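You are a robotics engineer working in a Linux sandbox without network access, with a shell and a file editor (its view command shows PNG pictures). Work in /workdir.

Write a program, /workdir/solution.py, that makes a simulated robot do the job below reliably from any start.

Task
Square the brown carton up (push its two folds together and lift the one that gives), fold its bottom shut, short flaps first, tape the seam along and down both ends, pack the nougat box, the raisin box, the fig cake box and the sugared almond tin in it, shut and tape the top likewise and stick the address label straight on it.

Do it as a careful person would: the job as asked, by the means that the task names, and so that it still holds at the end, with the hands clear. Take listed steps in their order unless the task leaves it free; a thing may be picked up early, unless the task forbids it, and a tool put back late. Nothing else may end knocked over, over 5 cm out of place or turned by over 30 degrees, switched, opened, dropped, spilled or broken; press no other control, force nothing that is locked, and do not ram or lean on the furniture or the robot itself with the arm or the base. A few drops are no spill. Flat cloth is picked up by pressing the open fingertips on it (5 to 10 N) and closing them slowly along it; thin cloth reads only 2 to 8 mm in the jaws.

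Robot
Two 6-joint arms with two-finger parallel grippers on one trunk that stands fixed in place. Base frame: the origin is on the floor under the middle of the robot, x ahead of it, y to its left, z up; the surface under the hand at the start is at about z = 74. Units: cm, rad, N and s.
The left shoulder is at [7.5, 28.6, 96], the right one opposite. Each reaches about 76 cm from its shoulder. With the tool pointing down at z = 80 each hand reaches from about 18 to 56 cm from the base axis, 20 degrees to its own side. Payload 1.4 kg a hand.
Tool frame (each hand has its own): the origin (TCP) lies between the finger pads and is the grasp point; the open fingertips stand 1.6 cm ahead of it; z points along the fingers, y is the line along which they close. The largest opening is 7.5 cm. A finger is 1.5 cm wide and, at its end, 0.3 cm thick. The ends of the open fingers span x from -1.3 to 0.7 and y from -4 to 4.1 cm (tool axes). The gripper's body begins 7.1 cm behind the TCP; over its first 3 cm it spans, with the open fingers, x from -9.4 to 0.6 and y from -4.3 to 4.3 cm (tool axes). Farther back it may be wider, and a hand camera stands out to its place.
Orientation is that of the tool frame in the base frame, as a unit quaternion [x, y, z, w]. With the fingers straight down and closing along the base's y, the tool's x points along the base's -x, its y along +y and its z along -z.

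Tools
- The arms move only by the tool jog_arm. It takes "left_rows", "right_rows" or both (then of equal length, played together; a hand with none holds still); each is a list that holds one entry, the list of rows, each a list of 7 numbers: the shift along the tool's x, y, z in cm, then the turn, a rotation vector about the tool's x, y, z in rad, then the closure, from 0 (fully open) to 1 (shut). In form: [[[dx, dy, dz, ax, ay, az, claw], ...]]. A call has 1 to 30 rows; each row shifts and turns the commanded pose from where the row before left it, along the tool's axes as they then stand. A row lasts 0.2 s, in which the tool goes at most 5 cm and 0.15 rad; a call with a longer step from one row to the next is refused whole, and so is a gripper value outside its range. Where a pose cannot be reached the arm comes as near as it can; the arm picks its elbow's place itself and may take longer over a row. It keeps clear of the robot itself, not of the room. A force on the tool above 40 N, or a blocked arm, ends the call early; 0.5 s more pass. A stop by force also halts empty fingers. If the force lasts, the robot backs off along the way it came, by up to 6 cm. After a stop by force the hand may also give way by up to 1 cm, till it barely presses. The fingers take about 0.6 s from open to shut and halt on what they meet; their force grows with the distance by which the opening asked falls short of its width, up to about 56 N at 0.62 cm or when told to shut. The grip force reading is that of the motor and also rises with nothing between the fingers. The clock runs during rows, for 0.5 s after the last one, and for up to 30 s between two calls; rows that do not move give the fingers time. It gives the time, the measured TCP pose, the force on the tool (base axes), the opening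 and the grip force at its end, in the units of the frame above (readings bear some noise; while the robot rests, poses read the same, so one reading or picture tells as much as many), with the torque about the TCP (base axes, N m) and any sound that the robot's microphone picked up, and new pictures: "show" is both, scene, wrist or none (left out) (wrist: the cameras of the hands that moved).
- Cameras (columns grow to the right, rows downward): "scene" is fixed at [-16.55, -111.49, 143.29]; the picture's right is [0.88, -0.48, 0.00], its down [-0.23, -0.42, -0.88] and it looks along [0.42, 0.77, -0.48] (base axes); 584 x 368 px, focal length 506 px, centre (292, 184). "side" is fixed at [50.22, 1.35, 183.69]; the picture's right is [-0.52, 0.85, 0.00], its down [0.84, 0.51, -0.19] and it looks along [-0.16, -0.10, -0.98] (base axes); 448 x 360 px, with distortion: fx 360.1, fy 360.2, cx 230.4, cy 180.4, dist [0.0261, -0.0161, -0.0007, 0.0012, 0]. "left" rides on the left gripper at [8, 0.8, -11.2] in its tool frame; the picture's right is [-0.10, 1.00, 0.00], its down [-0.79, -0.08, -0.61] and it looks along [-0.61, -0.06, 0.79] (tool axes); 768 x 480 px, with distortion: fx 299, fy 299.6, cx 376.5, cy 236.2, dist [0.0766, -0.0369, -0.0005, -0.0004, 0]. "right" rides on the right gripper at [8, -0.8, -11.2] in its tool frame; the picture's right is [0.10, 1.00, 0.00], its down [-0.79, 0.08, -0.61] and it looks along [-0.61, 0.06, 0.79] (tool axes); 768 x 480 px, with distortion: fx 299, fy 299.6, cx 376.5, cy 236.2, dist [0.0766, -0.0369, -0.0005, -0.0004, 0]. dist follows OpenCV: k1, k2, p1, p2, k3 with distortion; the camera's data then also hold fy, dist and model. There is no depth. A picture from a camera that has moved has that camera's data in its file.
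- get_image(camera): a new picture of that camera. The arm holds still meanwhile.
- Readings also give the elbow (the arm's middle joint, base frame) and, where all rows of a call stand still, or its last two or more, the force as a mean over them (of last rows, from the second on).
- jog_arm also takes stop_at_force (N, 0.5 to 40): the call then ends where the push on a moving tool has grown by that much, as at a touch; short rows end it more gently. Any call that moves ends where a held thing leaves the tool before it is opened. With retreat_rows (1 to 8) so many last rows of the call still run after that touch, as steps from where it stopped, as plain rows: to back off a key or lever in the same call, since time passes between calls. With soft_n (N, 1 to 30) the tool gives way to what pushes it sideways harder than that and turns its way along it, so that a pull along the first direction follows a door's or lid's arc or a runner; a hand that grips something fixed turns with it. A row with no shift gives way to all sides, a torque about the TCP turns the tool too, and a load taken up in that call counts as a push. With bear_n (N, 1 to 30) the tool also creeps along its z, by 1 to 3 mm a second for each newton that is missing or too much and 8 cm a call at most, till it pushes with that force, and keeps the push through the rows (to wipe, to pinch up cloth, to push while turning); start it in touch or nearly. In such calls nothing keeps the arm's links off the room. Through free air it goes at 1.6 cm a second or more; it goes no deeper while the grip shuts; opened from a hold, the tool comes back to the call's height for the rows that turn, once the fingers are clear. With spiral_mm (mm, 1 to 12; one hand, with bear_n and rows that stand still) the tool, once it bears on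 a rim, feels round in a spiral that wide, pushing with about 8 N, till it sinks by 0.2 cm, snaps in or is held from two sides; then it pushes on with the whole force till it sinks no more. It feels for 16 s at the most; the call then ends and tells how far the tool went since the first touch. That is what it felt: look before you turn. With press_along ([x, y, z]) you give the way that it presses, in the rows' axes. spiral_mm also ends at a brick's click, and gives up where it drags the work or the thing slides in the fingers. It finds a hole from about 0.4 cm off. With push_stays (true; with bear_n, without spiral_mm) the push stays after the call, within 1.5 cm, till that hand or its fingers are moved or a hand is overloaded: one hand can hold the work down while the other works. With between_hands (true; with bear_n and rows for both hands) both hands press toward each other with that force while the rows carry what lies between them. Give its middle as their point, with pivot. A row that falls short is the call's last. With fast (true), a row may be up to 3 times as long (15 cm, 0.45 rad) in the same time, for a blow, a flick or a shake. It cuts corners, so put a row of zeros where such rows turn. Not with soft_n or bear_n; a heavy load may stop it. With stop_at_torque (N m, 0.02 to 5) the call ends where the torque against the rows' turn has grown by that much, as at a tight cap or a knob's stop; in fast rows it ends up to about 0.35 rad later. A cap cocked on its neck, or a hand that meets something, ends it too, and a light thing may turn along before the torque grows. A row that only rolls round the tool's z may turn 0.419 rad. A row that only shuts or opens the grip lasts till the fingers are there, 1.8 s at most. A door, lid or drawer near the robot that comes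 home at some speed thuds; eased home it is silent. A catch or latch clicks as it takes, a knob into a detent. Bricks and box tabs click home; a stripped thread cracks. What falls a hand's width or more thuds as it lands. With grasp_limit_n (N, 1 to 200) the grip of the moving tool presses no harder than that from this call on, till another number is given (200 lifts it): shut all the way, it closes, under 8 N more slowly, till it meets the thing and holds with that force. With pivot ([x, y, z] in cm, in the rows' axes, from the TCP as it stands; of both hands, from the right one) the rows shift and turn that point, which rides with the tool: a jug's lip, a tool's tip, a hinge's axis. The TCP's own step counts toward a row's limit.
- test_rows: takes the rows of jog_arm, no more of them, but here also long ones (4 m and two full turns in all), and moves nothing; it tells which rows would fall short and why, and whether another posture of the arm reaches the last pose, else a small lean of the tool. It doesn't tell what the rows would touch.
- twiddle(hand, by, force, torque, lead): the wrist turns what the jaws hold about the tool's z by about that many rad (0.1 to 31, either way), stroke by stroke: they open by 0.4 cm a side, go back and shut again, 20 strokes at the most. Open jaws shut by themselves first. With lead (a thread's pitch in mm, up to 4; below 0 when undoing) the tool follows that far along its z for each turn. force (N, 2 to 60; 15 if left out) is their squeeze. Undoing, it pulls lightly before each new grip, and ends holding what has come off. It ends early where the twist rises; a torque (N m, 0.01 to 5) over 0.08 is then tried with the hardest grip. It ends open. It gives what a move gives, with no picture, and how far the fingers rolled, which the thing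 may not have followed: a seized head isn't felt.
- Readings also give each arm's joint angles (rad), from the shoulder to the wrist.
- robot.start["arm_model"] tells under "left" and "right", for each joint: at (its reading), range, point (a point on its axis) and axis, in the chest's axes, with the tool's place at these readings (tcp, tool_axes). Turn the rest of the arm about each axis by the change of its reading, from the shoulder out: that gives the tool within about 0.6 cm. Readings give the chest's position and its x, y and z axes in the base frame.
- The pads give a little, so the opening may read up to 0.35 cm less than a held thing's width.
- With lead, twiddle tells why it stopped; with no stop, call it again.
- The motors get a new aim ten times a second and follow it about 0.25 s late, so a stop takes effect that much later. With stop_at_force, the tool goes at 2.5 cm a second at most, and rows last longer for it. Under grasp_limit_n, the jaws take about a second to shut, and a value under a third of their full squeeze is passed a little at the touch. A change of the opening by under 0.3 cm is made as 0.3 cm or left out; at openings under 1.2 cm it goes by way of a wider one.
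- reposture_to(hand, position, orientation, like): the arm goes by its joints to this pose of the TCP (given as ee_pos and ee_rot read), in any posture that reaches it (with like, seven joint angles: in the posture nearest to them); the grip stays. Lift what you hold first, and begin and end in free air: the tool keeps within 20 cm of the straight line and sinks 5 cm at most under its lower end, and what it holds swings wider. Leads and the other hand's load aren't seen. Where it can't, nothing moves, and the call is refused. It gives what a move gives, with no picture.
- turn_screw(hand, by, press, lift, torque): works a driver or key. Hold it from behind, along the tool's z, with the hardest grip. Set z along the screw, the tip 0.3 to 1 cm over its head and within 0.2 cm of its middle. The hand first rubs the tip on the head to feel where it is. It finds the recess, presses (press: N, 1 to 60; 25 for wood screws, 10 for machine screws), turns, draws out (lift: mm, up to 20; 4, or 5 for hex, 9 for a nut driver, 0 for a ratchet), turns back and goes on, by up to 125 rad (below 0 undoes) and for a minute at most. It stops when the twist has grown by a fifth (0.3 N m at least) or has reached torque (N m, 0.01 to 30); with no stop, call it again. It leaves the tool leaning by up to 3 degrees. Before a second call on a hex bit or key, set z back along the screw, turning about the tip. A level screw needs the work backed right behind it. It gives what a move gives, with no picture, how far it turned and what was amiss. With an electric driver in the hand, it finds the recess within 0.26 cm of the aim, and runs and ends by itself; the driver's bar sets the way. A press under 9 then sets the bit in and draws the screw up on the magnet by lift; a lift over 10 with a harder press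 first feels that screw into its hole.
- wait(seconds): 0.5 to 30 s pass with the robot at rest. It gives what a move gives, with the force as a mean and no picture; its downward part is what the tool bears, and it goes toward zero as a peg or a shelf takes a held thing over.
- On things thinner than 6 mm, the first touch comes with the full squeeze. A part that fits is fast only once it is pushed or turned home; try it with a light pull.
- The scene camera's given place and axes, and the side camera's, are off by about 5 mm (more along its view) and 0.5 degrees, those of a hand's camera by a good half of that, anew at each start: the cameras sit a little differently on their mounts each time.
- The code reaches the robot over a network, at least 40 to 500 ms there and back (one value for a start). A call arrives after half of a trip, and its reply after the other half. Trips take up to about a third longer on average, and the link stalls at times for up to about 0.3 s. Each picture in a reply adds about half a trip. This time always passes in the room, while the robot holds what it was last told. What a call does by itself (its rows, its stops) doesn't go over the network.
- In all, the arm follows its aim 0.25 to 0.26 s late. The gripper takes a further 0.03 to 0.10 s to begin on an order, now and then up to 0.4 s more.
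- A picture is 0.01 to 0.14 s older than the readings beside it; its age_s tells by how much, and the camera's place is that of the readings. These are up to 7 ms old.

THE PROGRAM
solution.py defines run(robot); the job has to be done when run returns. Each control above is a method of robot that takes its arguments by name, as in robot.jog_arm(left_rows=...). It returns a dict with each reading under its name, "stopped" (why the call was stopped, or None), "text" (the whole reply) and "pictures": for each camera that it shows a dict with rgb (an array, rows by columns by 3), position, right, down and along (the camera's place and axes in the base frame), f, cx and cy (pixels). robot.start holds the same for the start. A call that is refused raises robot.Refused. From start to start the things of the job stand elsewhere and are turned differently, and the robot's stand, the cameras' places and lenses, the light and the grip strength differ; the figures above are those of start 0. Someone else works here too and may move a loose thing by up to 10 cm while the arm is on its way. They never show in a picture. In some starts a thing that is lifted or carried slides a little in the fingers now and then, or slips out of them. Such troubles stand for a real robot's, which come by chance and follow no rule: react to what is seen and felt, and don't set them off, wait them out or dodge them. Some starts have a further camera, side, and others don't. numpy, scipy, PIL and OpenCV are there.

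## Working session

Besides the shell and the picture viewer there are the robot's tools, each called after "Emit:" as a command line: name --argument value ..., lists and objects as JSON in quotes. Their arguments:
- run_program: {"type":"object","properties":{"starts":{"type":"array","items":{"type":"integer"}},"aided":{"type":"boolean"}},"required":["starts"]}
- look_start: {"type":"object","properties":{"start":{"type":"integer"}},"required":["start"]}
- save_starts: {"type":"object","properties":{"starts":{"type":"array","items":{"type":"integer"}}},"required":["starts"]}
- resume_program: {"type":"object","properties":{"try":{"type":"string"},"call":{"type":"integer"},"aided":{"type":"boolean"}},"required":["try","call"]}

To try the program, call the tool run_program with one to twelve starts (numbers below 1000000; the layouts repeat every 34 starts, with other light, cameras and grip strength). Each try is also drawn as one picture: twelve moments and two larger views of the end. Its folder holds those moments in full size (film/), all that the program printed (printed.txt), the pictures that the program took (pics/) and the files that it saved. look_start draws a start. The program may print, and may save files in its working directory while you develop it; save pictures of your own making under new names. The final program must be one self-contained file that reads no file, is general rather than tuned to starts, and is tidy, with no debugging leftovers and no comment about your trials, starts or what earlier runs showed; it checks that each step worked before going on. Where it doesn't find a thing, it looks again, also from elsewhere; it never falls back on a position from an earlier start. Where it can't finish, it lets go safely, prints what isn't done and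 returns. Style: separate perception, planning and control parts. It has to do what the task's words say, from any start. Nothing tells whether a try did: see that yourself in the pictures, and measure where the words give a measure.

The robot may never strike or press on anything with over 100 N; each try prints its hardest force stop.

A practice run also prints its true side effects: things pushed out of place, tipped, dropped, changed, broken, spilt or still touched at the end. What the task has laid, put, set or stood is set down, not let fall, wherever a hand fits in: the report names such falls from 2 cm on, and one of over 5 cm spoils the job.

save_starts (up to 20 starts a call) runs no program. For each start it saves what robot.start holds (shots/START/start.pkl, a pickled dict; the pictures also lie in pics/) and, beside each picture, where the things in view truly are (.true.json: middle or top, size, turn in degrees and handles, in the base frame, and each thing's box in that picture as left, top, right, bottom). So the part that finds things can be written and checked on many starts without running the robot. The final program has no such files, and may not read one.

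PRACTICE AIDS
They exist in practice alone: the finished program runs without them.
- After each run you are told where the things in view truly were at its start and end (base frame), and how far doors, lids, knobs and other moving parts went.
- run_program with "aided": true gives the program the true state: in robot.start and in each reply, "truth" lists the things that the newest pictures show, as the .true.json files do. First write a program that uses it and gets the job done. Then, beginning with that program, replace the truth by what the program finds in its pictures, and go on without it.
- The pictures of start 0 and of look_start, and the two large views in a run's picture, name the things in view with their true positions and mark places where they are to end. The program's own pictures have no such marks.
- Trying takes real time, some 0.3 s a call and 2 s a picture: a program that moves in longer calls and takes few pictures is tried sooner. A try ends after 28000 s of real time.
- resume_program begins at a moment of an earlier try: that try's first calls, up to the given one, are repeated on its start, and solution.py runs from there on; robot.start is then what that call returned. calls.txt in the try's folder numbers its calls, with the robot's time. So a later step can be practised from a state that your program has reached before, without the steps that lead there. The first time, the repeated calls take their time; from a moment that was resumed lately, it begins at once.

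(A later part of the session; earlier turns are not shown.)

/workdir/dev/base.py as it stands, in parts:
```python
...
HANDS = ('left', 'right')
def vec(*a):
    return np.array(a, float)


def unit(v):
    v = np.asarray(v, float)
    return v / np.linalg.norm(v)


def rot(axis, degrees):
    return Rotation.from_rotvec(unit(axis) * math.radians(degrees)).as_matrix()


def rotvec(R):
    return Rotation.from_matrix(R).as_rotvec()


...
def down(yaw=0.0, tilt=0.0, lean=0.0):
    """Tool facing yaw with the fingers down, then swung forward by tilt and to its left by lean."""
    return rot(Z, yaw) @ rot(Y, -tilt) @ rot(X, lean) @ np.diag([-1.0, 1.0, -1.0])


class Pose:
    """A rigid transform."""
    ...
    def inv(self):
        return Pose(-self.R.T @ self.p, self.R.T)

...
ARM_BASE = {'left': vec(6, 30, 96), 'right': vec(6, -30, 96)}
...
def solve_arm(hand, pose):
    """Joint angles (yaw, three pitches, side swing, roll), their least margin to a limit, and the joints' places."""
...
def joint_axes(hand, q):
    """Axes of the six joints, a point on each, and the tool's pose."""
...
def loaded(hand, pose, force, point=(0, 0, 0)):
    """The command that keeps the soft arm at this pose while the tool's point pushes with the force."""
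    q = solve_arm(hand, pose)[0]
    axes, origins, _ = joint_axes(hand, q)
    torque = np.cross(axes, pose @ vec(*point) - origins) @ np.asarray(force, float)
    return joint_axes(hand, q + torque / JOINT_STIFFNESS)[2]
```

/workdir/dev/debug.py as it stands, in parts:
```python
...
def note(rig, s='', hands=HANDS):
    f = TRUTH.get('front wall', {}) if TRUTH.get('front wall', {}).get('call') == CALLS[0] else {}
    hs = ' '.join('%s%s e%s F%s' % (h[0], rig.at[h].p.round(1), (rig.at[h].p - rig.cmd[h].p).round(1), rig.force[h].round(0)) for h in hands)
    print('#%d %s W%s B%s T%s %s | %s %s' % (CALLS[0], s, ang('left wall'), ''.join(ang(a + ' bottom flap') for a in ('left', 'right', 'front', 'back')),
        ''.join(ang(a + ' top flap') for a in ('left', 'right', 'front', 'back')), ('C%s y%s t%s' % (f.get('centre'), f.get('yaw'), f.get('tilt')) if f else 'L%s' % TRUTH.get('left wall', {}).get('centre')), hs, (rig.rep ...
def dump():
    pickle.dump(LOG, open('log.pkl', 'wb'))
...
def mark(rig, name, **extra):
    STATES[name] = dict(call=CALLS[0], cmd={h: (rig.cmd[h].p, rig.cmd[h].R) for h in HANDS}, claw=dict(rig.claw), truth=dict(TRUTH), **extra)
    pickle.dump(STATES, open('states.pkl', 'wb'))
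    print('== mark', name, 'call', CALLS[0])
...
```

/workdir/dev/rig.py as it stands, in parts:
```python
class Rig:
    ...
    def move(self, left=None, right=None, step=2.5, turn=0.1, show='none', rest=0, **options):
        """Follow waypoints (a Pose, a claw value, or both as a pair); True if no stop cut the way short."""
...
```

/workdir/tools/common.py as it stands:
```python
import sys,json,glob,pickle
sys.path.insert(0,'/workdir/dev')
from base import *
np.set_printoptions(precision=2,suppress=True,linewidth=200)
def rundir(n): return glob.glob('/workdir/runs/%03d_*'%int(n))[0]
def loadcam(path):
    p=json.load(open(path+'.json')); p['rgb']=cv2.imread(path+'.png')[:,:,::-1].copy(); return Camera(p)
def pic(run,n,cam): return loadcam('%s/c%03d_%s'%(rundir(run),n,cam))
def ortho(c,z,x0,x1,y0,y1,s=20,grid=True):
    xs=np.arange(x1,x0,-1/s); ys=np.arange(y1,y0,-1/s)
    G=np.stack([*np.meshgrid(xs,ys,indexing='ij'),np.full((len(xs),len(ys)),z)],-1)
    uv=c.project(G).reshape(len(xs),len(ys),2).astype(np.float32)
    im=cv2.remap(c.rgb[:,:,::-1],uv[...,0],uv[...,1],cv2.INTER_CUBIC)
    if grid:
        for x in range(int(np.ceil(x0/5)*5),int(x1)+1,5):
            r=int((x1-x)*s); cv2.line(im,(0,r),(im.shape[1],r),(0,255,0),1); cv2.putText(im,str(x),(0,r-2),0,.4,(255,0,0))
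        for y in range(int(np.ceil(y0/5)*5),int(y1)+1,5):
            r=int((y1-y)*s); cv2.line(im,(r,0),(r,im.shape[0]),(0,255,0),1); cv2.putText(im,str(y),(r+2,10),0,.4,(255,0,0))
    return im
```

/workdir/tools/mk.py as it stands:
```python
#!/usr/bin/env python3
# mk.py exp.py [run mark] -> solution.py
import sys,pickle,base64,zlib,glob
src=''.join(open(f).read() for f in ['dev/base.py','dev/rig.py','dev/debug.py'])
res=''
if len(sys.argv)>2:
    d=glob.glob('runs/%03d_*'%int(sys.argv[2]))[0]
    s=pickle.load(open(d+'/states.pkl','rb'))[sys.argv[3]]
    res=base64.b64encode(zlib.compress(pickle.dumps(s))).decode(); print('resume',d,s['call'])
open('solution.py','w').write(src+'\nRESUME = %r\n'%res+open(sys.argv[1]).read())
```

```bash
cd /workdir && cat > dev/exp.py <<'EOF'
def experiment(rig, s):
    rig.move(left=Pose((35, 25, 100), down(0, 30)), right=Pose((15, -62, 100), down(-70, 10)), step=4, turn=0.14)
    rng = np.random.default_rng(1)
    out = []
    while len(out) < 500:
        P = Pose((rng.uniform(16, 42), rng.uniform(-25, 45), rng.uniform(75.5, 92)), down(rng.uniform(-80, 40), rng.uniform(0, 80), 0) @ rot(Z, rng.uniform(-110, 110)))
        q, m, J = solve_arm('left', P)
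        if m < 0.05 or J[3][0] > 27: continue
        d = rig.cmd['left'].inv() @ P
        r = rig.robot.test_rows(left_rows=[[[*map(float, d.p), *map(float, rotvec(d.R)), 1]]])
        out.append((P.p, P.R, r['text']))
    pickle.dump(dict(out=out, start=(rig.cmd['left'].p, rig.cmd['left'].R)), open('probe.pkl', 'wb'))
    seen = set()
    for p, R, t in out:
        k = re.sub(r'[-\d.]+', '', t)
        if k not in seen: seen.add(k); print(repr(t))
EOF
python3 tools/mk.py dev/exp.py
```

```text
(no output)
```

Emit:
run_program --starts '[8]' --aided true

```text
start 8: the program ran to its end; ended at 56 s after 501 calls; force stops 0; side effects: none; picture: runs/018_start8/film.png
truly, at the start (base frame, cm): brown carton middle [44.7, -4.5, 74.2], turned -90.0 degrees; nougat box middle [39.6, 37.1, 75.2], turned -98.0 degrees; brown carton inside top [40.5, -4.5, 81.8], turned -90.0 degrees; raisin box middle [32.9, 23.4, 75.8], turned 22.0 degrees; fig cake box middle [29.1, 12.1, 75.5], turned 95.0 degrees; sugared almond tin middle [50.3, 34.2, 76.9], turned -42.0 degrees; address label middle [55.2, 23.0, 81.5], turned -90.0 degrees; brown carton front bottom flap middle [36.1, -4.5, 74.2], turned to 0.0 degrees (shut 90.0, open 0.0); brown carton left bottom flap middle [36.5, -1.0, 74.8], turned to 0.0 degrees (shut 90.0, open 0.0); brown carton back bottom flap middle [36.1, -19.5, 75.1], turned to 0.0 degrees (shut 90.0, open 0.0); brown carton left wall middle [44.7, -1.0, 74.8], turned to 2.0 degrees (shut 90.0, open 0.0); brown carton right bottom flap middle [36.5, -23.0, 74.4], turned to -0.0 degrees (shut 90.0, open 0.0); label feeder middle [57.8, 23.0, 77.7], turned -90.0 degrees; brown carton back wall middle [44.7, -19.5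, 75.1], turned to 178.0 degrees (shut 90.0, open 0.0); brown carton right wall middle [44.7, -23.0, 74.4], turned to 2.0 degrees (shut 90.0, open 0.0); brown carton left top flap middle [52.9, -1.0, 74.8], turned to 0.0 degrees (shut 90.0, open 0.0)
truly, at the end (base frame, cm): brown carton middle [44.7, -4.5, 74.2], turned -90.0 degrees; nougat box middle [39.6, 37.1, 75.2], turned -98.0 degrees; brown carton inside top [40.5, -4.5, 81.8], turned -90.0 degrees; raisin box middle [32.9, 23.4, 75.8], turned 22.0 degrees; fig cake box middle [29.1, 12.1, 75.5], turned 95.0 degrees; sugared almond tin middle [50.3, 34.2, 76.9], turned -42.0 degrees; address label middle [55.2, 23.0, 81.5], turned -90.0 degrees; label feeder middle [57.8, 23.0, 77.7], turned -90.0 degrees; brown carton left bottom flap middle [36.5, -1.0, 74.8], turned to 0.0 degrees (shut 90.0, open 0.0); brown carton left wall middle [44.7, -1.0, 74.8], turned to 2.0 degrees (shut 90.0, open 0.0); brown carton front bottom flap middle [36.1, -4.5, 74.2], turned to 0.0 degrees (shut 90.0, open 0.0); brown carton left top flap middle [52.9, -1.0, 74.8], turned to 0.0 degrees (shut 90.0, open 0.0); brown carton front top flap middle [53.3, -4.5, 74.2], turned to 0.0 degrees (shut 90.0, open 0.0); red tape gun middle [46.1, -43.6, 76.9], turned 10.0 degrees
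truly, parts that move: brown carton front bottom flap turns from 90 (shut) to 0 (open) degrees: 0 at the start, 0 to 0 on the way, 0 at the end; brown carton left bottom flap turns from 90 (shut) to 0 (open) degrees: 0 at the start, 0 to 0 on the way, 0 at the end; brown carton back bottom flap turns from 90 (shut) to 0 (open) degrees: 0 at the start, 0 to 0 on the way, 0 at the end; brown carton left wall turns from 90 (shut) to 0 (open) degrees: 2 at the start, 2 to 2 on the way, 2 at the end; brown carton right bottom flap turns from 90 (shut) to 0 (open) degrees: -0 at the start, -0 to -0 on the way, -0 at the end; brown carton back wall turns from 90 (shut) to 0 (open) degrees: 178 at the start, 178 to 178 on the way, 178 at the end; brown carton right wall turns from 90 (shut) to 0 (open) degrees: 2 at the start, 2 to 2 on the way, 2 at the end; brown carton left top flap turns from 90 (shut) to 0 (open) degrees: 0 at the start, 0 to 0 on the way, 0 at the end
'every row is in reach'
"left hand would fall short: row 1 (row 1: the arm would meet the robot's body; short by 7.3 cm and 0.157 rad; no clear posture reaches the last pose from here)"
"left hand would fall short: row 1 (row 1: the arm would meet the robot's body; short by 5.9 cm and 0.087 rad; no clear posture reaches the last pose from here; it does with the tool turned by [-0.157, 0.454, -0.192] rad about the base axes)"
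'left hand would fall short: row 1 (row 1: joint 3 at its end (1 is at the shoulder); short by 14.9 cm and 1.274 rad; no clear posture reaches the last pose from here; it does with the tool turned by [-0.017, 0.052, -0.262] rad about the base axes)'
'left hand would fall short: row 1 (row 1: the arm would meet the other arm; short by 2.3 cm and 0.07 rad; no clear posture reaches the last pose from here; it does with the tool turned by [-0.209, 0.017, -0.157] rad about the base axes)'
"left hand would fall short: row 1 (row 1: the arm would meet the robot's body; short by 0.3 cm and 0.0 rad; another posture of the arm reaches the last pose)"
'left hand would fall short: row 1 (row 1: joint 6 at its end (1 is at the shoulder); short by 11.9 cm and 1.274 rad; another posture of the arm reaches the last pose)'
'left hand would fall short: row 1 (row 1: joint 6 at its end (1 is at the shoulder); short by 17.1 cm and 1.292 rad; no clear posture reaches the last pose from here)'
```

```bash
cd /workdir && cat > tools/fitbody.py <<'EOF'
import sys; sys.path.insert(0,'/workdir/tools')
from common import *
D=pickle.load(open(rundir(18)+'/probe.pkl','rb'))['out']
S=[]
for p,R,t in D:
    if 'every row' in t or 'another posture' in t: y=0
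    elif 'body' in t: y=1
    else: continue
    P=Pose(p,R); q,m,J=solve_arm('left',P)
    S.append((y,P,J,q))
print(len(S),sum(s[0] for s in S))
def pts(P,J): 
    out=np.cross(Z,np.cross(J[3]-J[0],Z)); out=unit(out); dn=unit(J[3]-J[2]); fw=np.cross(np.cross(Z,out),dn)*-1
    return np.array([J[2],J[3],J[3]+fw*6.5,P@vec(-4.4,0,-10),P@vec(8.4,0.8,-12),(J[1]+J[2])/2,P@vec(0,0,-3)])
A=np.array([pts(s[1],s[2]) for s in S]); y=np.array([s[0] for s in S])
def d(par):
    x0,z0,y0=par[:3]; r=par[3:]
    q=np.stack([A[...,0]-x0,abs(A[...,1])-y0,A[...,2]-z0],-1)
    return (np.linalg.norm(np.maximum(q,0),axis=-1)+np.minimum(q.max(-1),0)-r)
def loss(par): return np.logaddexp(0,(2*y-1)*d(par).min(1)*2).sum()+0.05*((par[3:]-4)**2).sum()
r=optimize.minimize(loss,[17,87,42]+[4]*7,method='Powell'); print(r.x,r.fun)
m=d(r.x).min(1); print('wrong',((m<0)!=(y==1)).sum(),np.sort(m[(m<0)!=(y==1)])); print(np.bincount(d(r.x).argmin(1)[y==1]))
for i in np.where((abs(m)>1.2)&((m<0)!=(y==1)))[0]: print(y[i],m[i].round(1),A[i,1],A[i,4],S[i][3])
EOF
python3 tools/fitbody.py
```

```text
495 198
[14.69 86.47 40.21  5.6   3.39  4.    7.38  2.17  4.    5.34] 101.16966617347077
wrong 38 [-2.82 -2.54 -2.11 -2.07 -2.03 -1.81 -1.56 -1.28 -0.93 -0.81 -0.7  -0.69 -0.66 -0.57 -0.54 -0.19 -0.13 -0.1   0.    0.04  0.07  0.07  0.14  0.36  0.48  0.48  0.51  0.62  0.63  0.71  0.74  0.75  0.88
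  1.07  1.07  1.15  1.48  1.63]
[ 5  2  1 53 75  0 62]
0 -2.5 [13.75 12.29 93.03] [19.04 22.98 86.42] [-1.16  0.15  2.9  -0.68  0.6  -0.6 ]
0 -2.8 [ 15.04   8.24 101.23] [ 6.62  9.29 90.56] [-1.18 -0.13  2.59 -0.05  0.08  0.71]
0 -1.3 [ 15.22 -10.18  92.26] [17.43  3.27 92.4 ] [-1.35  0.81  1.62  0.78  0.96 -0.12]
0 -2.1 [ 21.75 -11.37 101.61] [  9.01 -11.02  96.77] [-1.21  0.74  1.34  1.05  0.01  1.24]
1 1.6 [ 19.65  20.68 102.91] [10.68 25.81 94.02] [-0.6  -0.43  2.65  0.58  0.23  0.21]
0 -2.0 [ 14.06 -15.51  90.94] [23.98 -6.3  89.28] [-1.4   0.88  1.74 -0.53  0.83 -1.1 ]
0 -1.8 [17.39 -4.61 98.16] [ 7.37 -5.48 88.95] [-1.25  0.43  2.04  0.18  0.23  1.11]
0 -2.1 [ 17.18 -13.16  99.73] [  7.01 -15.68  91.  ] [-1.32  0.62  1.7   0.04  0.14  1.13]
1 1.5 [13.53 40.38 99.52] [14.31 30.54 90.12] [ 0.94 -0.67  2.95  0.17 -0.37  0.47]
0 -1.6 [20.54  2.48 98.2 ] [ 8.79  1.21 91.41] [-1.08  0.36  2.1   0.73  0.2   1.31]
```

```bash
cd /workdir
python3 - <<'EOF'
import sys; sys.path.insert(0,'/workdir/tools')
from common import *
for s in range(34):
    T={}
    for c in ('side','scene','left','right'):
        for t in json.load(open(f'/workdir/shots/{s}/pics/000_{c}.true.json'))['things']: T.setdefault(t['name'],t)
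    c=loadcam(f'/workdir/shots/{s}/pics/000_side')
    im=ortho(c,74,10,50,-70,40,s=4,grid=False).astype(float)
    g=np.percentile(im[...,1],70,axis=1); d=g[:-3]-g[3:]; e=50-(np.argmax(d)+1.5)/4
    f=T.get('label feeder'); lb=T.get('address label')
    if f is None:
        y=math.radians(lb['yaw']); f=dict(centre=[lb['centre'][0]-2.6*math.sin(y),lb['centre'][1]+2.6*math.cos(y)],yaw=lb['yaw'])
    K=np.array([[a*6,b*5.9,0] for a in(-1,1) for b in(-1,1)])@rot(Z,f['yaw']).T+[*f['centre'][:2],0]
    i=T['brown carton inside']
    print(s,'edge %.0f'%e,'feeder xmin %.0f ymin %.0f'%(K[:,0].min(),K[:,1].min()),'carton',i['top'][:2],i['yaw'],'gun',T.get('red tape gun',{}).get('centre'),[tuple(int(v) for v in T[n]['centre'][:2]) for n in ('nougat box','raisin box','fig cake box','sugared almond tin') if n in T])
EOF
```

```text
0 edge 20 feeder xmin 47 ymin 7 carton [35.5, -14.5] -90.0 gun None [(41, 23), (25, 20), (28, 6), (41, 0)]
1 edge 25 feeder xmin 51 ymin 7 carton [42.5, -16.7] 13.0 gun None [(44, 18), (32, 20), (33, 9), (42, 34)]
2 edge 25 feeder xmin 52 ymin -3 carton [41.2, -28.3] -93.0 gun None [(44, 16), (29, 12), (33, -8), (42, 3)]
3 edge 20 feeder xmin 50 ymin 7 carton [28.1, -8.8] -68.0 gun None [(43, 16), (33, 37), (28, 11), (49, -2)]
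4 edge 29 feeder xmin 55 ymin 15 carton [39.5, -7.8] -66.0 gun None [(40, 35), (33, 25), (38, 13), (50, 13)]
5 edge 25 feeder xmin 45 ymin 8 carton [44.6, -9.7] -90.0 gun None [(41, 35), (30, 22), (29, 9), (39, 10)]
6 edge 24 feeder xmin 58 ymin 5 carton [42.1, -14.9] -73.0 gun None [(40, 24), (30, 20), (35, 9), (51, 8)]
7 edge 34 feeder xmin 47 ymin -5 carton [50.5, -18.0] -107.0 gun None [(52, 25), (40, 20), (39, 8), (77, 5)]
8 edge 24 feeder xmin 52 ymin 17 carton [40.5, -4.5] -90.0 gun None [(39, 37), (32, 23), (29, 12), (50, 34)]
9 edge 29 feeder xmin 62 ymin 12 carton [48.5, -13.7] -75.0 gun None [(50, 32), (38, 18), (36, 7), (45, 7)]
10 edge 24 feeder xmin 50 ymin 6 carton [39.0, -9.8] -76.0 gun None [(40, 8), (34, 18), (41, 27), (56, 1)]
11 edge 34 feeder xmin 54 ymin 6 carton [41.0, -8.7] -85.0 gun None [(53, 30), (40, 26), (45, 11), (73, 27)]
12 edge 30 feeder xmin 50 ymin 12 carton [38.6, -19.1] -57.0 gun None [(40, 22), (51, 3), (39, 6), (61, 3)]
13 edge 30 feeder xmin 53 ymin 13 carton [43.0, -18.2] -9.0 gun None [(48, 15), (38, 30), (37, 12), (55, 0)]
14 edge 35 feeder xmin 62 ymin 2 carton [50.5, -19.5] -90.0 gun None [(53, 11), (44, 20), (45, 4), (56, 0)]
15 edge 30 feeder xmin 56 ymin 1 carton [45.5, -25.2] -63.0 gun None [(50, 16), (40, 28), (38, 9), (41, -1)]
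16 edge 19 feeder xmin 51 ymin -4 carton [36.8, -22.9] -77.0 gun None [(40, 6), (28, 9), (27, -6), (57, -13)]
17 edge 31 feeder xmin 59 ymin 5 carton [46.8, -21.1] -90.0 gun None [(51, 1), (39, 16), (40, -1), (49, 14)]
18 edge 35 feeder xmin 62 ymin 2 carton [50.5, -19.5] -90.0 gun None [(53, 11), (45, 19), (42, -2), (62, -4)]
19 edge 24 feeder xmin 54 ymin -6 carton [43.2, -30.3] -108.0 gun None [(46, 7), (32, 10), (32, -1), (34, -15)]
20 edge 20 feeder xmin 48 ymin 14 carton [38.8, -10.6] -103.0 gun None [(33, 26), (34, 9), (24, 9), (47, 9)]
21 edge 25 feeder xmin 50 ymin 17 carton [33.2, -12.0] -73.0 gun None [(43, 21), (36, 33), (33, 20), (60, 0)]
22 edge 25 feeder xmin 52 ymin 17 carton [40.5, -4.5] -90.0 gun None [(34, 38), (33, 25), (35, 16), (59, 11)]
23 edge 25 feeder xmin 54 ymin -10 carton [49.7, -27.9] -104.0 gun None [(54, 15), (42, 0), (32, -3), (46, -10)]
24 edge 35 feeder xmin 62 ymin 2 carton [49.9, -21.0] -91.0 gun None [(55, 21), (43, 21), (45, 5), (56, 7)]
25 edge 25 feeder xmin 52 ymin 12 carton [43.0, -9.9] -102.0 gun None [(45, 30), (30, 33), (36, 9), (47, 9)]
26 edge 25 feeder xmin 47 ymin 9 carton [32.7, -4.5] -82.0 gun None [(48, 29), (35, 38), (33, 21), (36, 12)]
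27 edge 30 feeder xmin 59 ymin -2 carton [45.5, -23.3] -104.0 gun None [(49, 15), (37, 5), (49, 2), (58, -7)]
28 edge 36 feeder xmin 62 ymin -7 carton [49.1, -17.4] -96.0 gun None [(55, 16), (45, 17), (49, 2), (38, -11)]
29 edge 25 feeder xmin 57 ymin 0 carton [35.8, -20.4] -85.0 gun None [(43, 18), (32, 18), (45, 0), (60, 18)]
30 edge 31 feeder xmin 61 ymin -1 carton [38.4, -21.6] -80.0 gun None [(49, 14), (37, 9), (41, 0), (51, -1)]
31 edge 20 feeder xmin 49 ymin 7 carton [32.2, -18.0] -66.0 gun None [(37, 13), (27, 29), (29, 3), (45, 2)]
32 edge 34 feeder xmin 60 ymin 19 carton [44.6, -9.7] -91.0 gun None [(54, 22), (44, 29), (42, 11), (52, 7)]
33 edge 24 feeder xmin 52 ymin 7 carton [36.5, -11.5] -61.0 gun None [(60, 26), (38, 35), (42, 23), (43, 13)]
```

```bash
cd /workdir && cat > dev/exp.py <<'EOF'
TIP = vec(-0.25, 0, 1.6)
def tip(p, R, local=TIP): return Pose(vec(*p) - R @ local, R)
def experiment(rig, s):
    hx, A, B = 39.9, 6.5, -15.5
    RL = down(-40, 20)
    RR = rot(Z, 10) @ rot(Y, -38) @ down(90)
    y = B - 3
    press = (hx + 6, -6, 74.3)
    rig.move(left=(tip(vec(*press) + Z * 12, RL), 1), right=(tip((hx - 9.5, y, 86), RR), 1))
    rig.move(left=tip(vec(*press) + Z * 0.5, RL), right=tip((hx - 9.5, y, 73.8), RR), rest=1); note(rig, 'pre')
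    rig.move(left=loaded('left', tip(press, RL), (0, 0, -16), TIP), step=1, rest=1); note(rig, 'press')
    z0 = 74.3
    P = lambda dx, dz, f=(0, 0, 0): loaded('right', tip((hx + dx, y, z0 + dz), RR), f, TIP)
    rig.move(right=[P(-7.2, -0.4), P(-7.2, -0.4, (3, 0, 0))], step=1, rest=1); note(rig, 'push', ['right'])
    for a, r in [(8, 7.3), (16, 7.3), (30, 7.2), (45, 7), (60, 6.5), (80, 6), (105, 6)]:
        c, sn = math.cos(math.radians(a)), math.sin(math.radians(a))
        f = vec(sn, 0, c) * 2.5 + vec(c, 0, -sn) * 3 * max(0, 1 - a / 70)
        rig.move(right=P(-r * c, r * sn - 0.4, f), step=1, rest=1, show='scene'); note(rig, 'lift%d' % a, ['right'])
    rig.move(right=P(-7, 6), rest=1, show='scene'); note(rig, 'back', ['right'])
    mark(rig, 'lift')
EOF
python3 tools/mk.py dev/exp.py
```

```text
(no output)
```

Emit:
run_program --starts '[8]' --aided true

```text
start 8: the program ran to its end; ended at 22 s after 12 calls; force stops 2, the hardest at 44 N; side effects: pc carton left is still touched; picture: runs/019_start8/film.png
truly, at the start (base frame, cm): brown carton middle [44.7, -4.5, 74.2], turned -90.0 degrees; nougat box middle [39.6, 37.1, 75.2], turned -98.0 degrees; brown carton inside top [40.5, -4.5, 81.8], turned -90.0 degrees; raisin box middle [32.9, 23.4, 75.8], turned 22.0 degrees; fig cake box middle [29.1, 12.1, 75.5], turned 95.0 degrees; sugared almond tin middle [50.3, 34.2, 76.9], turned -42.0 degrees; address label middle [55.2, 23.0, 81.5], turned -90.0 degrees; brown carton front bottom flap middle [36.1, -4.5, 74.2], turned to 0.0 degrees (shut 90.0, open 0.0); brown carton left bottom flap middle [36.5, -1.0, 74.8], turned to 0.0 degrees (shut 90.0, open 0.0); brown carton back bottom flap middle [36.1, -19.5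, 75.1], turned to 0.0 degrees (shut 90.0, open 0.0); brown carton left wall middle [44.7, -1.0, 74.8], turned to 2.0 degrees (shut 90.0, open 0.0); brown carton right bottom flap middle [36.5, -23.0, 74.4], turned to -0.0 degrees (shut 90.0, open 0.0); label feeder middle [57.8, 23.0, 77.7], turned -90.0 degrees; brown carton back wall middle [44.7, -19.5, 75.1], turned to 178.0 degrees (shut 90.0, open 0.0); brown carton right wall middle [44.7, -23.0, 74.4], turned to 2.0 degrees (shut 90.0, open 0.0); brown carton left top flap middle [52.9, -1.0, 74.8], turned to 0.0 degrees (shut 90.0, open 0.0)
truly, at the end (base frame, cm): brown carton middle [45.8, -4.1, 74.2], turned -87.0 degrees; nougat box middle [39.6, 37.1, 75.2], turned -98.0 degrees; brown carton inside top [41.6, -4.3, 81.8], turned -87.0 degrees; raisin box middle [32.9, 23.4, 75.8], turned 22.0 degrees; fig cake box middle [29.1, 12.1, 75.5], turned 95.0 degrees; sugared almond tin middle [50.3, 34.2, 76.9], turned -42.0 degrees; address label middle [55.2, 23.0, 81.5], turned -90.0 degrees; brown carton left wall middle [45.6, -0.6, 74.8], turned to 2.0 degrees (shut 90.0, open 0.0); brown carton back bottom flap middle [37.9, -19.5, 75.1], turned to -0.8 degrees (shut 90.0, open 0.0); brown carton front top flap middle [54.4, -3.7, 74.2], turned to 0.4 degrees (shut 90.0, open 0.0); brown carton right bottom flap middle [38.4, -23.0, 74.4], turned to -0.0 degrees (shut 90.0, open 0.0); brown carton front bottom flap middle [37.1, -4.6, 74.2], turned to 0.0 degrees (shut 90.0, open 0.0); brown carton left top flap middle [53.8, -0.2, 74.8], turned to 0.0 degrees (shut 90.0, open 0.0); brown carton left bottom flap middle [37.4, -1.0, 74.8], turned to 0.0 degrees (shut 90.0, open 0.0); brown carton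 back wall middle [46.5, -19.1, 75.1], turned to 178.0 degrees (shut 90.0, open 0.0); brown carton right wall middle [46.7, -22.6, 74.4], turned to 2.0 degrees (shut 90.0, open 0.0)
truly, parts that move: brown carton front bottom flap turns from 90 (shut) to 0 (open) degrees: 0 at the start, 0 to 0 on the way, 0 at the end; brown carton left bottom flap turns from 90 (shut) to 0 (open) degrees: 0 at the start, 0 to 0 on the way, 0 at the end; brown carton back bottom flap turns from 90 (shut) to 0 (open) degrees: 0 at the start, -1.4 to 0 on the way, -0.8 at the end; brown carton left wall turns from 90 (shut) to 0 (open) degrees: 2 at the start, 2 to 2 on the way, 2 at the end; brown carton right bottom flap turns from 90 (shut) to 0 (open) degrees: -0 at the start, -0 to -0 on the way, -0 at the end; brown carton back wall turns from 90 (shut) to 0 (open) degrees: 178 at the start, 178 to 178 on the way, 178 at the end; brown carton right wall turns from 90 (shut) to 0 (open) degrees: 2 at the start, 2 to 2 on the way, 2 at the end; brown carton left top flap turns from 90 (shut) to 0 (open) degrees: 0 at the start, 0 to 0 on the way, 0 at the end
#2 pre W   2 B   0  -0   0  -0 T   0  ?    0  ?  C[44.7, -4.5, 74.2] y-90.0 t0 | l[45.4 -5.7 77.4] e[0. 0. 0.] F[0. 0. 0.] r[ 30.1 -18.8  76.2] e[0. 0. 0.] F[-0.  1.  0.] 6 (right hand): the force on the tool passed its limit at 40
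#3 press W   2 B   0  -0   0  -0 T   0  ?    0  ?  C[44.7, -4.5, 74.2] y-90.0 t0 | l[45.1 -5.7 76.8] e[ 4.5 -4.4  7.5] F[ 1. -1. 19.] r[ 30.1 -18.8  76.2] e[-0. -0. -0.] F[-1. -0.  1.] 
#4 push W   2 B   0  -0   0  -0 T   0  ?    0  ?  C[44.8, -4.5, 74.2] y-90.0 t0 | r[ 30.4 -18.9  76. ] e[0. 0. 0.] F[-1.  1.  1.] 4 (right hand): the force on the tool passed its limit at 44
#5 lift8 W   2 B   0  -0   0  -1 T   0  ?    0  ?  C[45.8, -4.1, 74.2] y-87.0 t0 | r[ 32.5 -19.1  76.6] e[-1.2 -1.1 -1.3] F[-1. -0. -2.] 
#6 lift16 W   2 B   0  -0   0  -1 T   0  ?    0  ?  C[45.8, -4.1, 74.2] y-87.0 t0 | r[ 32.8 -18.8  77.6] e[-1.  -0.7 -1.2] F[ 0. -0.  0.] 
#7 lift30 W   2 B   0  -0   0  -1 T   0  ?    0  ?  C[45.8, -4.1, 74.2] y-87.0 t0 | r[ 34.1 -18.7  79.6] e[-0.3 -0.4 -0.6] F[-0. -0. -1.] 
#8 lift45 W   2 B   0  -0   0  -1 T   0  ?    0  ?  C[45.8, -4.1, 74.2] y-87.0 t0 | r[ 35.2 -18.7  80.8] e[-0.3 -0.3 -0.7] F[-0.  0. -2.] 
#9 lift60 W   2 B   0  -0   0  -1 T   0  ?    0  ?  C[45.8, -4.1, 74.2] y-87.0 t0 | r[ 36.8 -18.7  81.4] e[-0.4 -0.3 -0.7] F[-0. -0. -0.] 
#10 lift80 W   2 B   0  -0   0  -1 T   0  ?    0  ?  C[45.8, -4.1, 74.2] y-87.0 t0 | r[ 39.2 -18.6  82.2] e[-0.  -0.1 -0.1] F[ 0. -0.  0.] 
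#11 lift105 W   2 B   0  -0   0  -1 T   0  ?    0  ?  C[45.8, -4.1, 74.2] y-87.0 t0 | r[ 41.4 -18.8  81.6] e[-0.1 -0.1 -0.1] F[-1. -1.  0.] 
#12 back W   2 B   0  -0   0  -1 T   0  ?    0  ?  C[45.8, -4.1, 74.2] y-87.0 t0 | r[ 32.1 -19.1  81. ] e[ 0.1 -0.1 -0.5] F[ 1.  0. -0.] 
== mark lift call 12
```

```bash
cd /workdir
cat > dev/exp.py <<'EOF'
def experiment(rig, s):
    rng = np.random.default_rng(1)
    out = []
    for r, tilt, z in ((30, 0, 90), (44, 10, 90), (55, 35, 88), (64, 60, 90)):
        q0 = {h: solve_arm(h, Pose(ARM_BASE[h] * vec(1, 1, 0) + vec(r, 0, z), down(0, tilt)))[0] for h in HANDS}
        for i in range(16):
            amp = 0.07 if i < 8 else 0.025
            q = {h: q0[h] + rng.uniform(-1, 1, 6) * amp * vec(1, 1, 1, 2, 2, 2) for h in HANDS}
            rig.move(**{h: (joint_axes(h, q[h])[2], 1) for h in HANDS}, step=2.5 if i % 2 else 1, rest=i % 4 // 2 * 2)
            out.append({h: (q[h], solve_arm(h, rig.at[h])[0], rig.force[h], rig.short) for h in HANDS})
    pickle.dump(out, open('probe.pkl', 'wb'))
EOF
python3 tools/mk.py dev/exp.py
```

```text
(no output)
```

Emit:
run_program --starts '[8,14,103]' --aided true

```text
start 8: the program ran to its end; ended at 112 s after 64 calls; force stops 0; side effects: none; picture: runs/020_start8/film.png
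truly, at the start (base frame, cm): brown carton middle [44.7, -4.5, 74.2], turned -90.0 degrees; nougat box middle [39.6, 37.1, 75.2], turned -98.0 degrees; brown carton inside top [40.5, -4.5, 81.8], turned -90.0 degrees; raisin box middle [32.9, 23.4, 75.8], turned 22.0 degrees; fig cake box middle [29.1, 12.1, 75.5], turned 95.0 degrees; sugared almond tin middle [50.3, 34.2, 76.9], turned -42.0 degrees; address label middle [55.2, 23.0, 81.5], turned -90.0 degrees; brown carton front bottom flap middle [36.1, -4.5, 74.2], turned to 0.0 degrees (shut 90.0, open 0.0); brown carton left bottom flap middle [36.5, -1.0, 74.8], turned to 0.0 degrees (shut 90.0, open 0.0); brown carton back bottom flap middle [36.1, -19.5, 75.1], turned to 0.0 degrees (shut 90.0, open 0.0); brown carton left wall middle [44.7, -1.0, 74.8], turned to 2.0 degrees (shut 90.0, open 0.0); brown carton right bottom flap middle [36.5, -23.0, 74.4], turned to -0.0 degrees (shut 90.0, open 0.0); label feeder middle [57.8, 23.0, 77.7], turned -90.0 degrees; brown carton back wall middle [44.7, -19.5, 75.1], turned to 178.0 degrees (shut 90.0, open 0.0); brown carton right wall middle [44.7, -23.0, 74.4], turned to 2.0 degrees (shut 90.0, open 0.0); brown carton left top flap middle [52.9, -1.0, 74.8], turned to 0.0 degrees (shut 90.0, open 0.0)
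truly, at the end (base frame, cm): brown carton middle [44.7, -4.5, 74.2], turned -90.0 degrees; nougat box middle [39.6, 37.1, 75.2], turned -98.0 degrees; brown carton inside top [40.5, -4.5, 81.8], turned -90.0 degrees; raisin box middle [32.9, 23.4, 75.8], turned 22.0 degrees; fig cake box middle [29.1, 12.1, 75.5], turned 95.0 degrees; sugared almond tin middle [50.3, 34.2, 76.9], turned -42.0 degrees; address label middle [55.2, 23.0, 81.5], turned -90.0 degrees; label feeder middle [57.8, 23.0, 77.7], turned -90.0 degrees; leaflet middle [81.6, -13.0, 87.3], turned -90.0 degrees; brown carton back top flap middle [53.3, -19.5, 75.1], turned to 0.0 degrees (shut 90.0, open 0.0); red tape gun middle [46.1, -43.6, 76.9], turned 10.0 degrees; brown carton right wall middle [44.7, -23.0, 74.4], turned to 2.0 degrees (shut 90.0, open 0.0); brown carton back wall middle [44.7, -19.5, 75.1], turned to 178.0 degrees (shut 90.0, open 0.0); brown carton front top flap middle [53.3, -4.5, 74.2], turned to 0.0 degrees (shut 90.0, open 0.0); brown carton left top flap middle [52.9, -1.0, 74.8], turned to 0.0 degrees (shut 90.0, open 0.0); brown carton right bottom flap middle [36.5, -23.0, 74.4], turned to -0.0 degrees (shut 90.0, open 0.0)
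truly, parts that move: brown carton front bottom flap turns from 90 (shut) to 0 (open) degrees: 0 at the start, 0 to 0 on the way, 0 at the end; brown carton left bottom flap turns from 90 (shut) to 0 (open) degrees: 0 at the start, 0 to 0 on the way, 0 at the end; brown carton back bottom flap turns from 90 (shut) to 0 (open) degrees: 0 at the start, 0 to 0 on the way, 0 at the end; brown carton left wall turns from 90 (shut) to 0 (open) degrees: 2 at the start, 2 to 2 on the way, 2 at the end; brown carton right bottom flap turns from 90 (shut) to 0 (open) degrees: -0 at the start, -0 to -0 on the way, -0 at the end; brown carton back wall turns from 90 (shut) to 0 (open) degrees: 178 at the start, 178 to 178 on the way, 178 at the end; brown carton right wall turns from 90 (shut) to 0 (open) degrees: 2 at the start, 2 to 2 on the way, 2 at the end; brown carton left top flap turns from 90 (shut) to 0 (open) degrees: 0 at the start, 0 to 0 on the way, 0 at the end

start 14: the program ran to its end; ended at 111 s after 64 calls; force stops 0; side effects: none; picture: runs/020_start14/film.png
truly, at the start (base frame, cm): brown carton middle [54.7, -19.5, 74.2], turned -90.0 degrees; nougat box middle [53.2, 11.5, 75.2], turned -88.0 degrees; brown carton inside top [50.5, -19.5, 81.8], turned -90.0 degrees; raisin box middle [44.0, 20.5, 75.8], turned -137.0 degrees; fig cake box middle [45.9, 4.4, 75.5], turned 82.0 degrees; sugared almond tin middle [56.6, -0.8, 76.9], turned -113.0 degrees; address label middle [65.2, 8.0, 81.5], turned -90.0 degrees; brown carton left bottom flap middle [46.5, -16.0, 74.8], turned to 0.0 degrees (shut 90.0, open 0.0); brown carton front bottom flap middle [46.1, -19.5, 74.2], turned to 0.0 degrees (shut 90.0, open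 0.0); brown carton left wall middle [54.7, -16.0, 74.8], turned to 2.0 degrees (shut 90.0, open 0.0); brown carton back bottom flap middle [46.1, -34.5, 75.1], turned to 0.0 degrees (shut 90.0, open 0.0); brown carton right bottom flap middle [46.4, -38.0, 74.4], turned to -0.0 degrees (shut 90.0, open 0.0); brown carton back wall middle [54.7, -34.5, 75.1], turned to 178.0 degrees (shut 90.0, open 0.0); brown carton left top flap middle [62.9, -16.0, 74.8], turned to 0.0 degrees (shut 90.0, open 0.0); brown carton front top flap middle [63.3, -19.5, 74.2], turned to 0.0 degrees (shut 90.0, open 0.0); brown carton back top flap middle [63.3, -34.5, 75.1], turned to 0.0 degrees (shut 90.0, open 0.0)
truly, at the end (base frame, cm): brown carton middle [54.7, -19.5, 74.2], turned -90.0 degrees; nougat box middle [53.2, 11.5, 75.2], turned -88.0 degrees; brown carton inside top [50.5, -19.5, 81.8], turned -90.0 degrees; raisin box middle [44.0, 20.5, 75.8], turned -137.0 degrees; fig cake box middle [45.9, 4.4, 75.5], turned 82.0 degrees; sugared almond tin middle [56.6, -0.8, 76.9], turned -113.0 degrees; address label middle [65.2, 8.0, 81.5], turned -90.0 degrees; brown carton back top flap middle [63.3, -34.5, 75.1], turned to 0.0 degrees (shut 90.0, open 0.0); brown carton front top flap middle [63.3, -19.5, 74.2], turned to 0.0 degrees (shut 90.0, open 0.0); brown carton left top flap middle [62.9, -16.0, 74.8], turned to 0.0 degrees (shut 90.0, open 0.0); leaflet middle [91.6, -28.0, 87.3], turned -90.0 degrees; brown carton back wall middle [54.7, -34.5, 75.1], turned to 178.0 degrees (shut 90.0, open 0.0); label feeder middle [67.8, 8.0, 77.7], turned -90.0 degrees; brown carton left wall middle [54.7, -16.0, 74.8], turned to 2.0 degrees (shut 90.0, open 0.0);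 brown carton back bottom flap middle [46.1, -34.5, 75.1], turned to 0.0 degrees (shut 90.0, open 0.0); brown carton right bottom flap middle [46.4, -38.0, 74.4], turned to -0.0 degrees (shut 90.0, open 0.0)
truly, parts that move: brown carton left bottom flap turns from 90 (shut) to 0 (open) degrees: 0 at the start, 0 to 0 on the way, 0 at the end; brown carton front bottom flap turns from 90 (shut) to 0 (open) degrees: 0 at the start, 0 to 0 on the way, 0 at the end; brown carton left wall turns from 90 (shut) to 0 (open) degrees: 2 at the start, 2 to 2 on the way, 2 at the end; brown carton back bottom flap turns from 90 (shut) to 0 (open) degrees: 0 at the start, 0 to 0 on the way, 0 at the end; brown carton right bottom flap turns from 90 (shut) to 0 (open) degrees: -0 at the start, -0 to -0 on the way, -0 at the end; brown carton back wall turns from 90 (shut) to 0 (open) degrees: 178 at the start, 178 to 178 on the way, 178 at the end; brown carton left top flap turns from 90 (shut) to 0 (open) degrees: 0 at the start, 0 to 0 on the way, 0 at the end; brown carton front top flap turns from 90 (shut) to 0 (open) degrees: 0 at the start, 0 to 0 on the way, 0 at the end

start 103: the program ran to its end; ended at 123 s after 64 calls; force stops 0; side effects: none; picture: runs/020_start103/film.png
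truly, at the start (base frame, cm): brown carton middle [41.6, -12.6, 74.2], turned 13.0 degrees; nougat box middle [44.6, 18.9, 75.2], turned -85.0 degrees; brown carton inside top [42.5, -16.7, 81.8], turned 13.0 degrees; raisin box middle [32.8, 20.9, 75.8], turned 148.0 degrees; fig cake box middle [33.5, 9.4, 75.5], turned 171.0 degrees; sugared almond tin middle [42.4, 34.7, 76.9], turned 53.0 degrees; address label middle [55.7, 14.3, 81.5], turned -101.0 degrees; brown carton left wall middle [38.1, -13.3, 74.8], turned to 2.0 degrees (shut 90.0, open 0.0); brown carton left top flap middle [36.3, -5.3, 74.8], turned to 0.0 degrees (shut 90.0, open 0.0); brown carton front top flap middle [39.7, -4.1, 74.2], turned to 0.0 degrees (shut 90.0, open 0.0); brown carton left bottom flap middle [40.0, -21.4, 74.8], turned to 0.0 degrees (shut 90.0, open 0.0); brown carton front bottom flap middle [43.5, -21.0, 74.2], turned to 0.0 degrees (shut 90.0, open 0.0); label feeder middle [58.2, 13.8, 77.7], turned -101.0 degrees; brown carton back wall middle [56.2, -9.2, 75.1], turned to 178.0 degrees (shut 90.0, open 0.0); brown carton back top flap middle [54.3, -0.8, 75.1], turned to 0.0 degrees (shut 90.0, open 0.0); brown carton back bottom flap middle [58.1, -17.7, 75.1], turned to 0.0 degrees (shut 90.0, open 0.0)
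truly, at the end (base frame, cm): brown carton middle [41.6, -12.6, 74.2], turned 13.0 degrees; nougat box middle [44.6, 18.9, 75.2], turned -85.0 degrees; brown carton inside top [42.5, -16.7, 81.8], turned 13.0 degrees; raisin box middle [32.8, 20.9, 75.8], turned 148.0 degrees; fig cake box middle [33.5, 9.4, 75.5], turned 171.0 degrees; sugared almond tin middle [42.4, 34.7, 76.9], turned 53.0 degrees; address label middle [55.7, 14.3, 81.5], turned -101.0 degrees; leaflet middle [81.2, -24.2, 87.3], turned -95.0 degrees; brown carton right bottom flap middle [61.4, -16.5, 74.4], turned to -0.0 degrees (shut 90.0, open 0.0); brown carton back bottom flap middle [58.1, -17.7, 75.1], turned to 0.0 degrees (shut 90.0, open 0.0); label feeder middle [58.2, 13.8, 77.7], turned -101.0 degrees; brown carton back wall middle [56.2, -9.2, 75.1], turned to 178.0 degrees (shut 90.0, open 0.0); brown carton front bottom flap middle [43.5, -21.0, 74.2], turned to 0.0 degrees (shut 90.0, open 0.0); red tape gun middle [46.4, -51.1, 76.9], turned -3.0 degrees; brown carton left bottom flap middle [40.0, -21.4, 74.8], turned to 0.0 degrees (shut 90.0, open 0.0); brown carton back top flap middle [54.3, -0.8, 75.1], turned to 0.0 degrees (shut 90.0, open 0.0)
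truly, parts that move: brown carton left wall turns from 90 (shut) to 0 (open) degrees: 2 at the start, 2 to 2 on the way, 2 at the end; brown carton left top flap turns from 90 (shut) to 0 (open) degrees: 0 at the start, 0 to 0 on the way, 0 at the end; brown carton front top flap turns from 90 (shut) to 0 (open) degrees: 0 at the start, 0 to 0 on the way, 0 at the end; brown carton left bottom flap turns from 90 (shut) to 0 (open) degrees: 0 at the start, 0 to 0 on the way, 0 at the end; brown carton front bottom flap turns from 90 (shut) to 0 (open) degrees: 0 at the start, 0 to 0 on the way, 0 at the end; brown carton back wall turns from 90 (shut) to 0 (open) degrees: 178 at the start, 178 to 178 on the way, 178 at the end; brown carton back top flap turns from 90 (shut) to 0 (open) degrees: 0 at the start, 0 to 0 on the way, 0 at the end; brown carton back bottom flap turns from 90 (shut) to 0 (open) degrees: 0 at the start, 0 to 0 on the way, 0 at the end
```

```bash
cd /workdir && python3 - <<'EOF'
import sys; sys.path.insert(0,'/workdir/tools')
from common import *
import matplotlib
EOF
python3 - <<'EOF'
import sys; sys.path.insert(0,'/workdir/tools')
from common import *
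for d in sorted(glob.glob('/workdir/runs/020_*')):
    O=pickle.load(open(d+'/probe.pkl','rb'))
    for h in HANDS:
        qc=np.array([o[h][0] for o in O]); qm=np.array([o[h][1] for o in O]); e=(qc-qm)*1000; dq=np.diff(qm,axis=0,prepend=qm[:1])*1000
        line=''
        for j in range(4):
            line+=' j%d:'%(j+1)
            for b in range(4):
                sl=slice(b*16+1,b*16+16); ee=e[sl,j]; dd=dq[sl,j]
                up=ee[dd>4]; dn=ee[dd<-4]
                line+=' %3.0f±%-2.0f'%((up.mean()+dn.mean())/2,(up.mean()-dn.mean())/2) if j in(1,2) or b==1 else ''
        print(d[-8:],h[0],line,'j5,6',[(round(e[1:,j][dq[1:,j]>4].mean()),round(e[1:,j][dq[1:,j]<-4].mean())) for j in (4,5)])
O=pickle.load(open('/workdir/runs/020_start8/probe.pkl','rb'))
qc=np.array([o['right'][0] for o in O]); qm=np.array([o['right'][1] for o in O]); e=(qc-qm)*1000; dq=np.diff(qm,axis=0,prepend=qm[:1])*1000
for i in range(33,48): print(i%4, dq[i].round().astype(int), e[i].round().astype(int))
EOF
```

```text
start103 l  j1:  -0±5  j2:  -1±12  -2±14  -5±17  -1±19 j3:  -1±8   -0±4    2±5   -4±9  j4:  -2±6  j5,6 [(8, -13), (6, -8)]
start103 r  j1:  -1±4  j2:  -2±12  -2±17  -2±20  -8±20 j3:  -1±8   -3±7   -2±3    0±5  j4:   2±5  j5,6 [(10, -6), (8, -5)]
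_start14 l  j1:  -0±3  j2:   1±13  -1±16   0±16  -3±17 j3:  -2±7   -0±5   -4±3   -7±8  j4:   1±10 j5,6 [(13, -6), (8, -7)]
_start14 r  j1:   1±4  j2:   0±10   1±14  -2±18  -4±17 j3:  -2±8   -6±5   -3±6   -2±9  j4:   5±7  j5,6 [(11, -10), (7, -5)]
0_start8 l  j1:  -2±5  j2:  -5±12  -7±13  -9±17  -5±21 j3:   2±7    2±4   -1±6   -6±7  j4:  -2±11 j5,6 [(11, -11), (9, -8)]
0_start8 r  j1:  -1±5  j2:  -1±12  -2±16  -4±17  -4±19 j3:  -3±5   -3±6   -4±7    1±6  j4:  -0±6  j5,6 [(10, -6), (7, -5)]
1 [  18  -20   51 -226  -24   51] [  3 -20   2  -5  -3  11]
2 [ -72  -14   40  131  140 -124] [ -3 -16   1   7  10  -2]
3 [  15   -2  -52 -146 -150   92] [  6  12 -11  -6  -6   9]
0 [-13   1 -54  93  72 -63] [ -3  11 -13  12   6  -8]
1 [  2  64  -2  53 -55  50] [  3  21  -9  15 -12   6]
2 [ 17  12   7  -4 161 109] [ 3 15  0  6 10 10]
3 [  86    6   72 -151 -153  -73] [  1   2  17 -16  -2  -3]
0 [-71 -47 -42  96   7  39] [ -6 -25  -7   4  11   8]
1 [ 28   2   2 -40  -6  -6] [ 5 -2 -4 -7 -2  1]
2 [-10  -2  14  19  38 -16] [ -6 -17  -3   3  12  -5]
3 [-13   1  -3   4  -2  -6] [ -5 -13 -10  11   5  -3]
0 [  3   3   4  62 -41  21] [ 1 10  8  5 -9  9]
1 [ 18  -3 -19 -74  67   2] [  6  -9 -10 -11  10   0]
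2 [-23 -10   0 -13 -60   3] [ -1 -21 -18  -1 -12   4]
3 [ 10   5   0  31  62 -51] [ 2 14 -2 11 11 -5]Traceback (most recent call last):
  File "<stdin>", line 3, in <module>
ModuleNotFoundError: No module named 'matplotlib'
```

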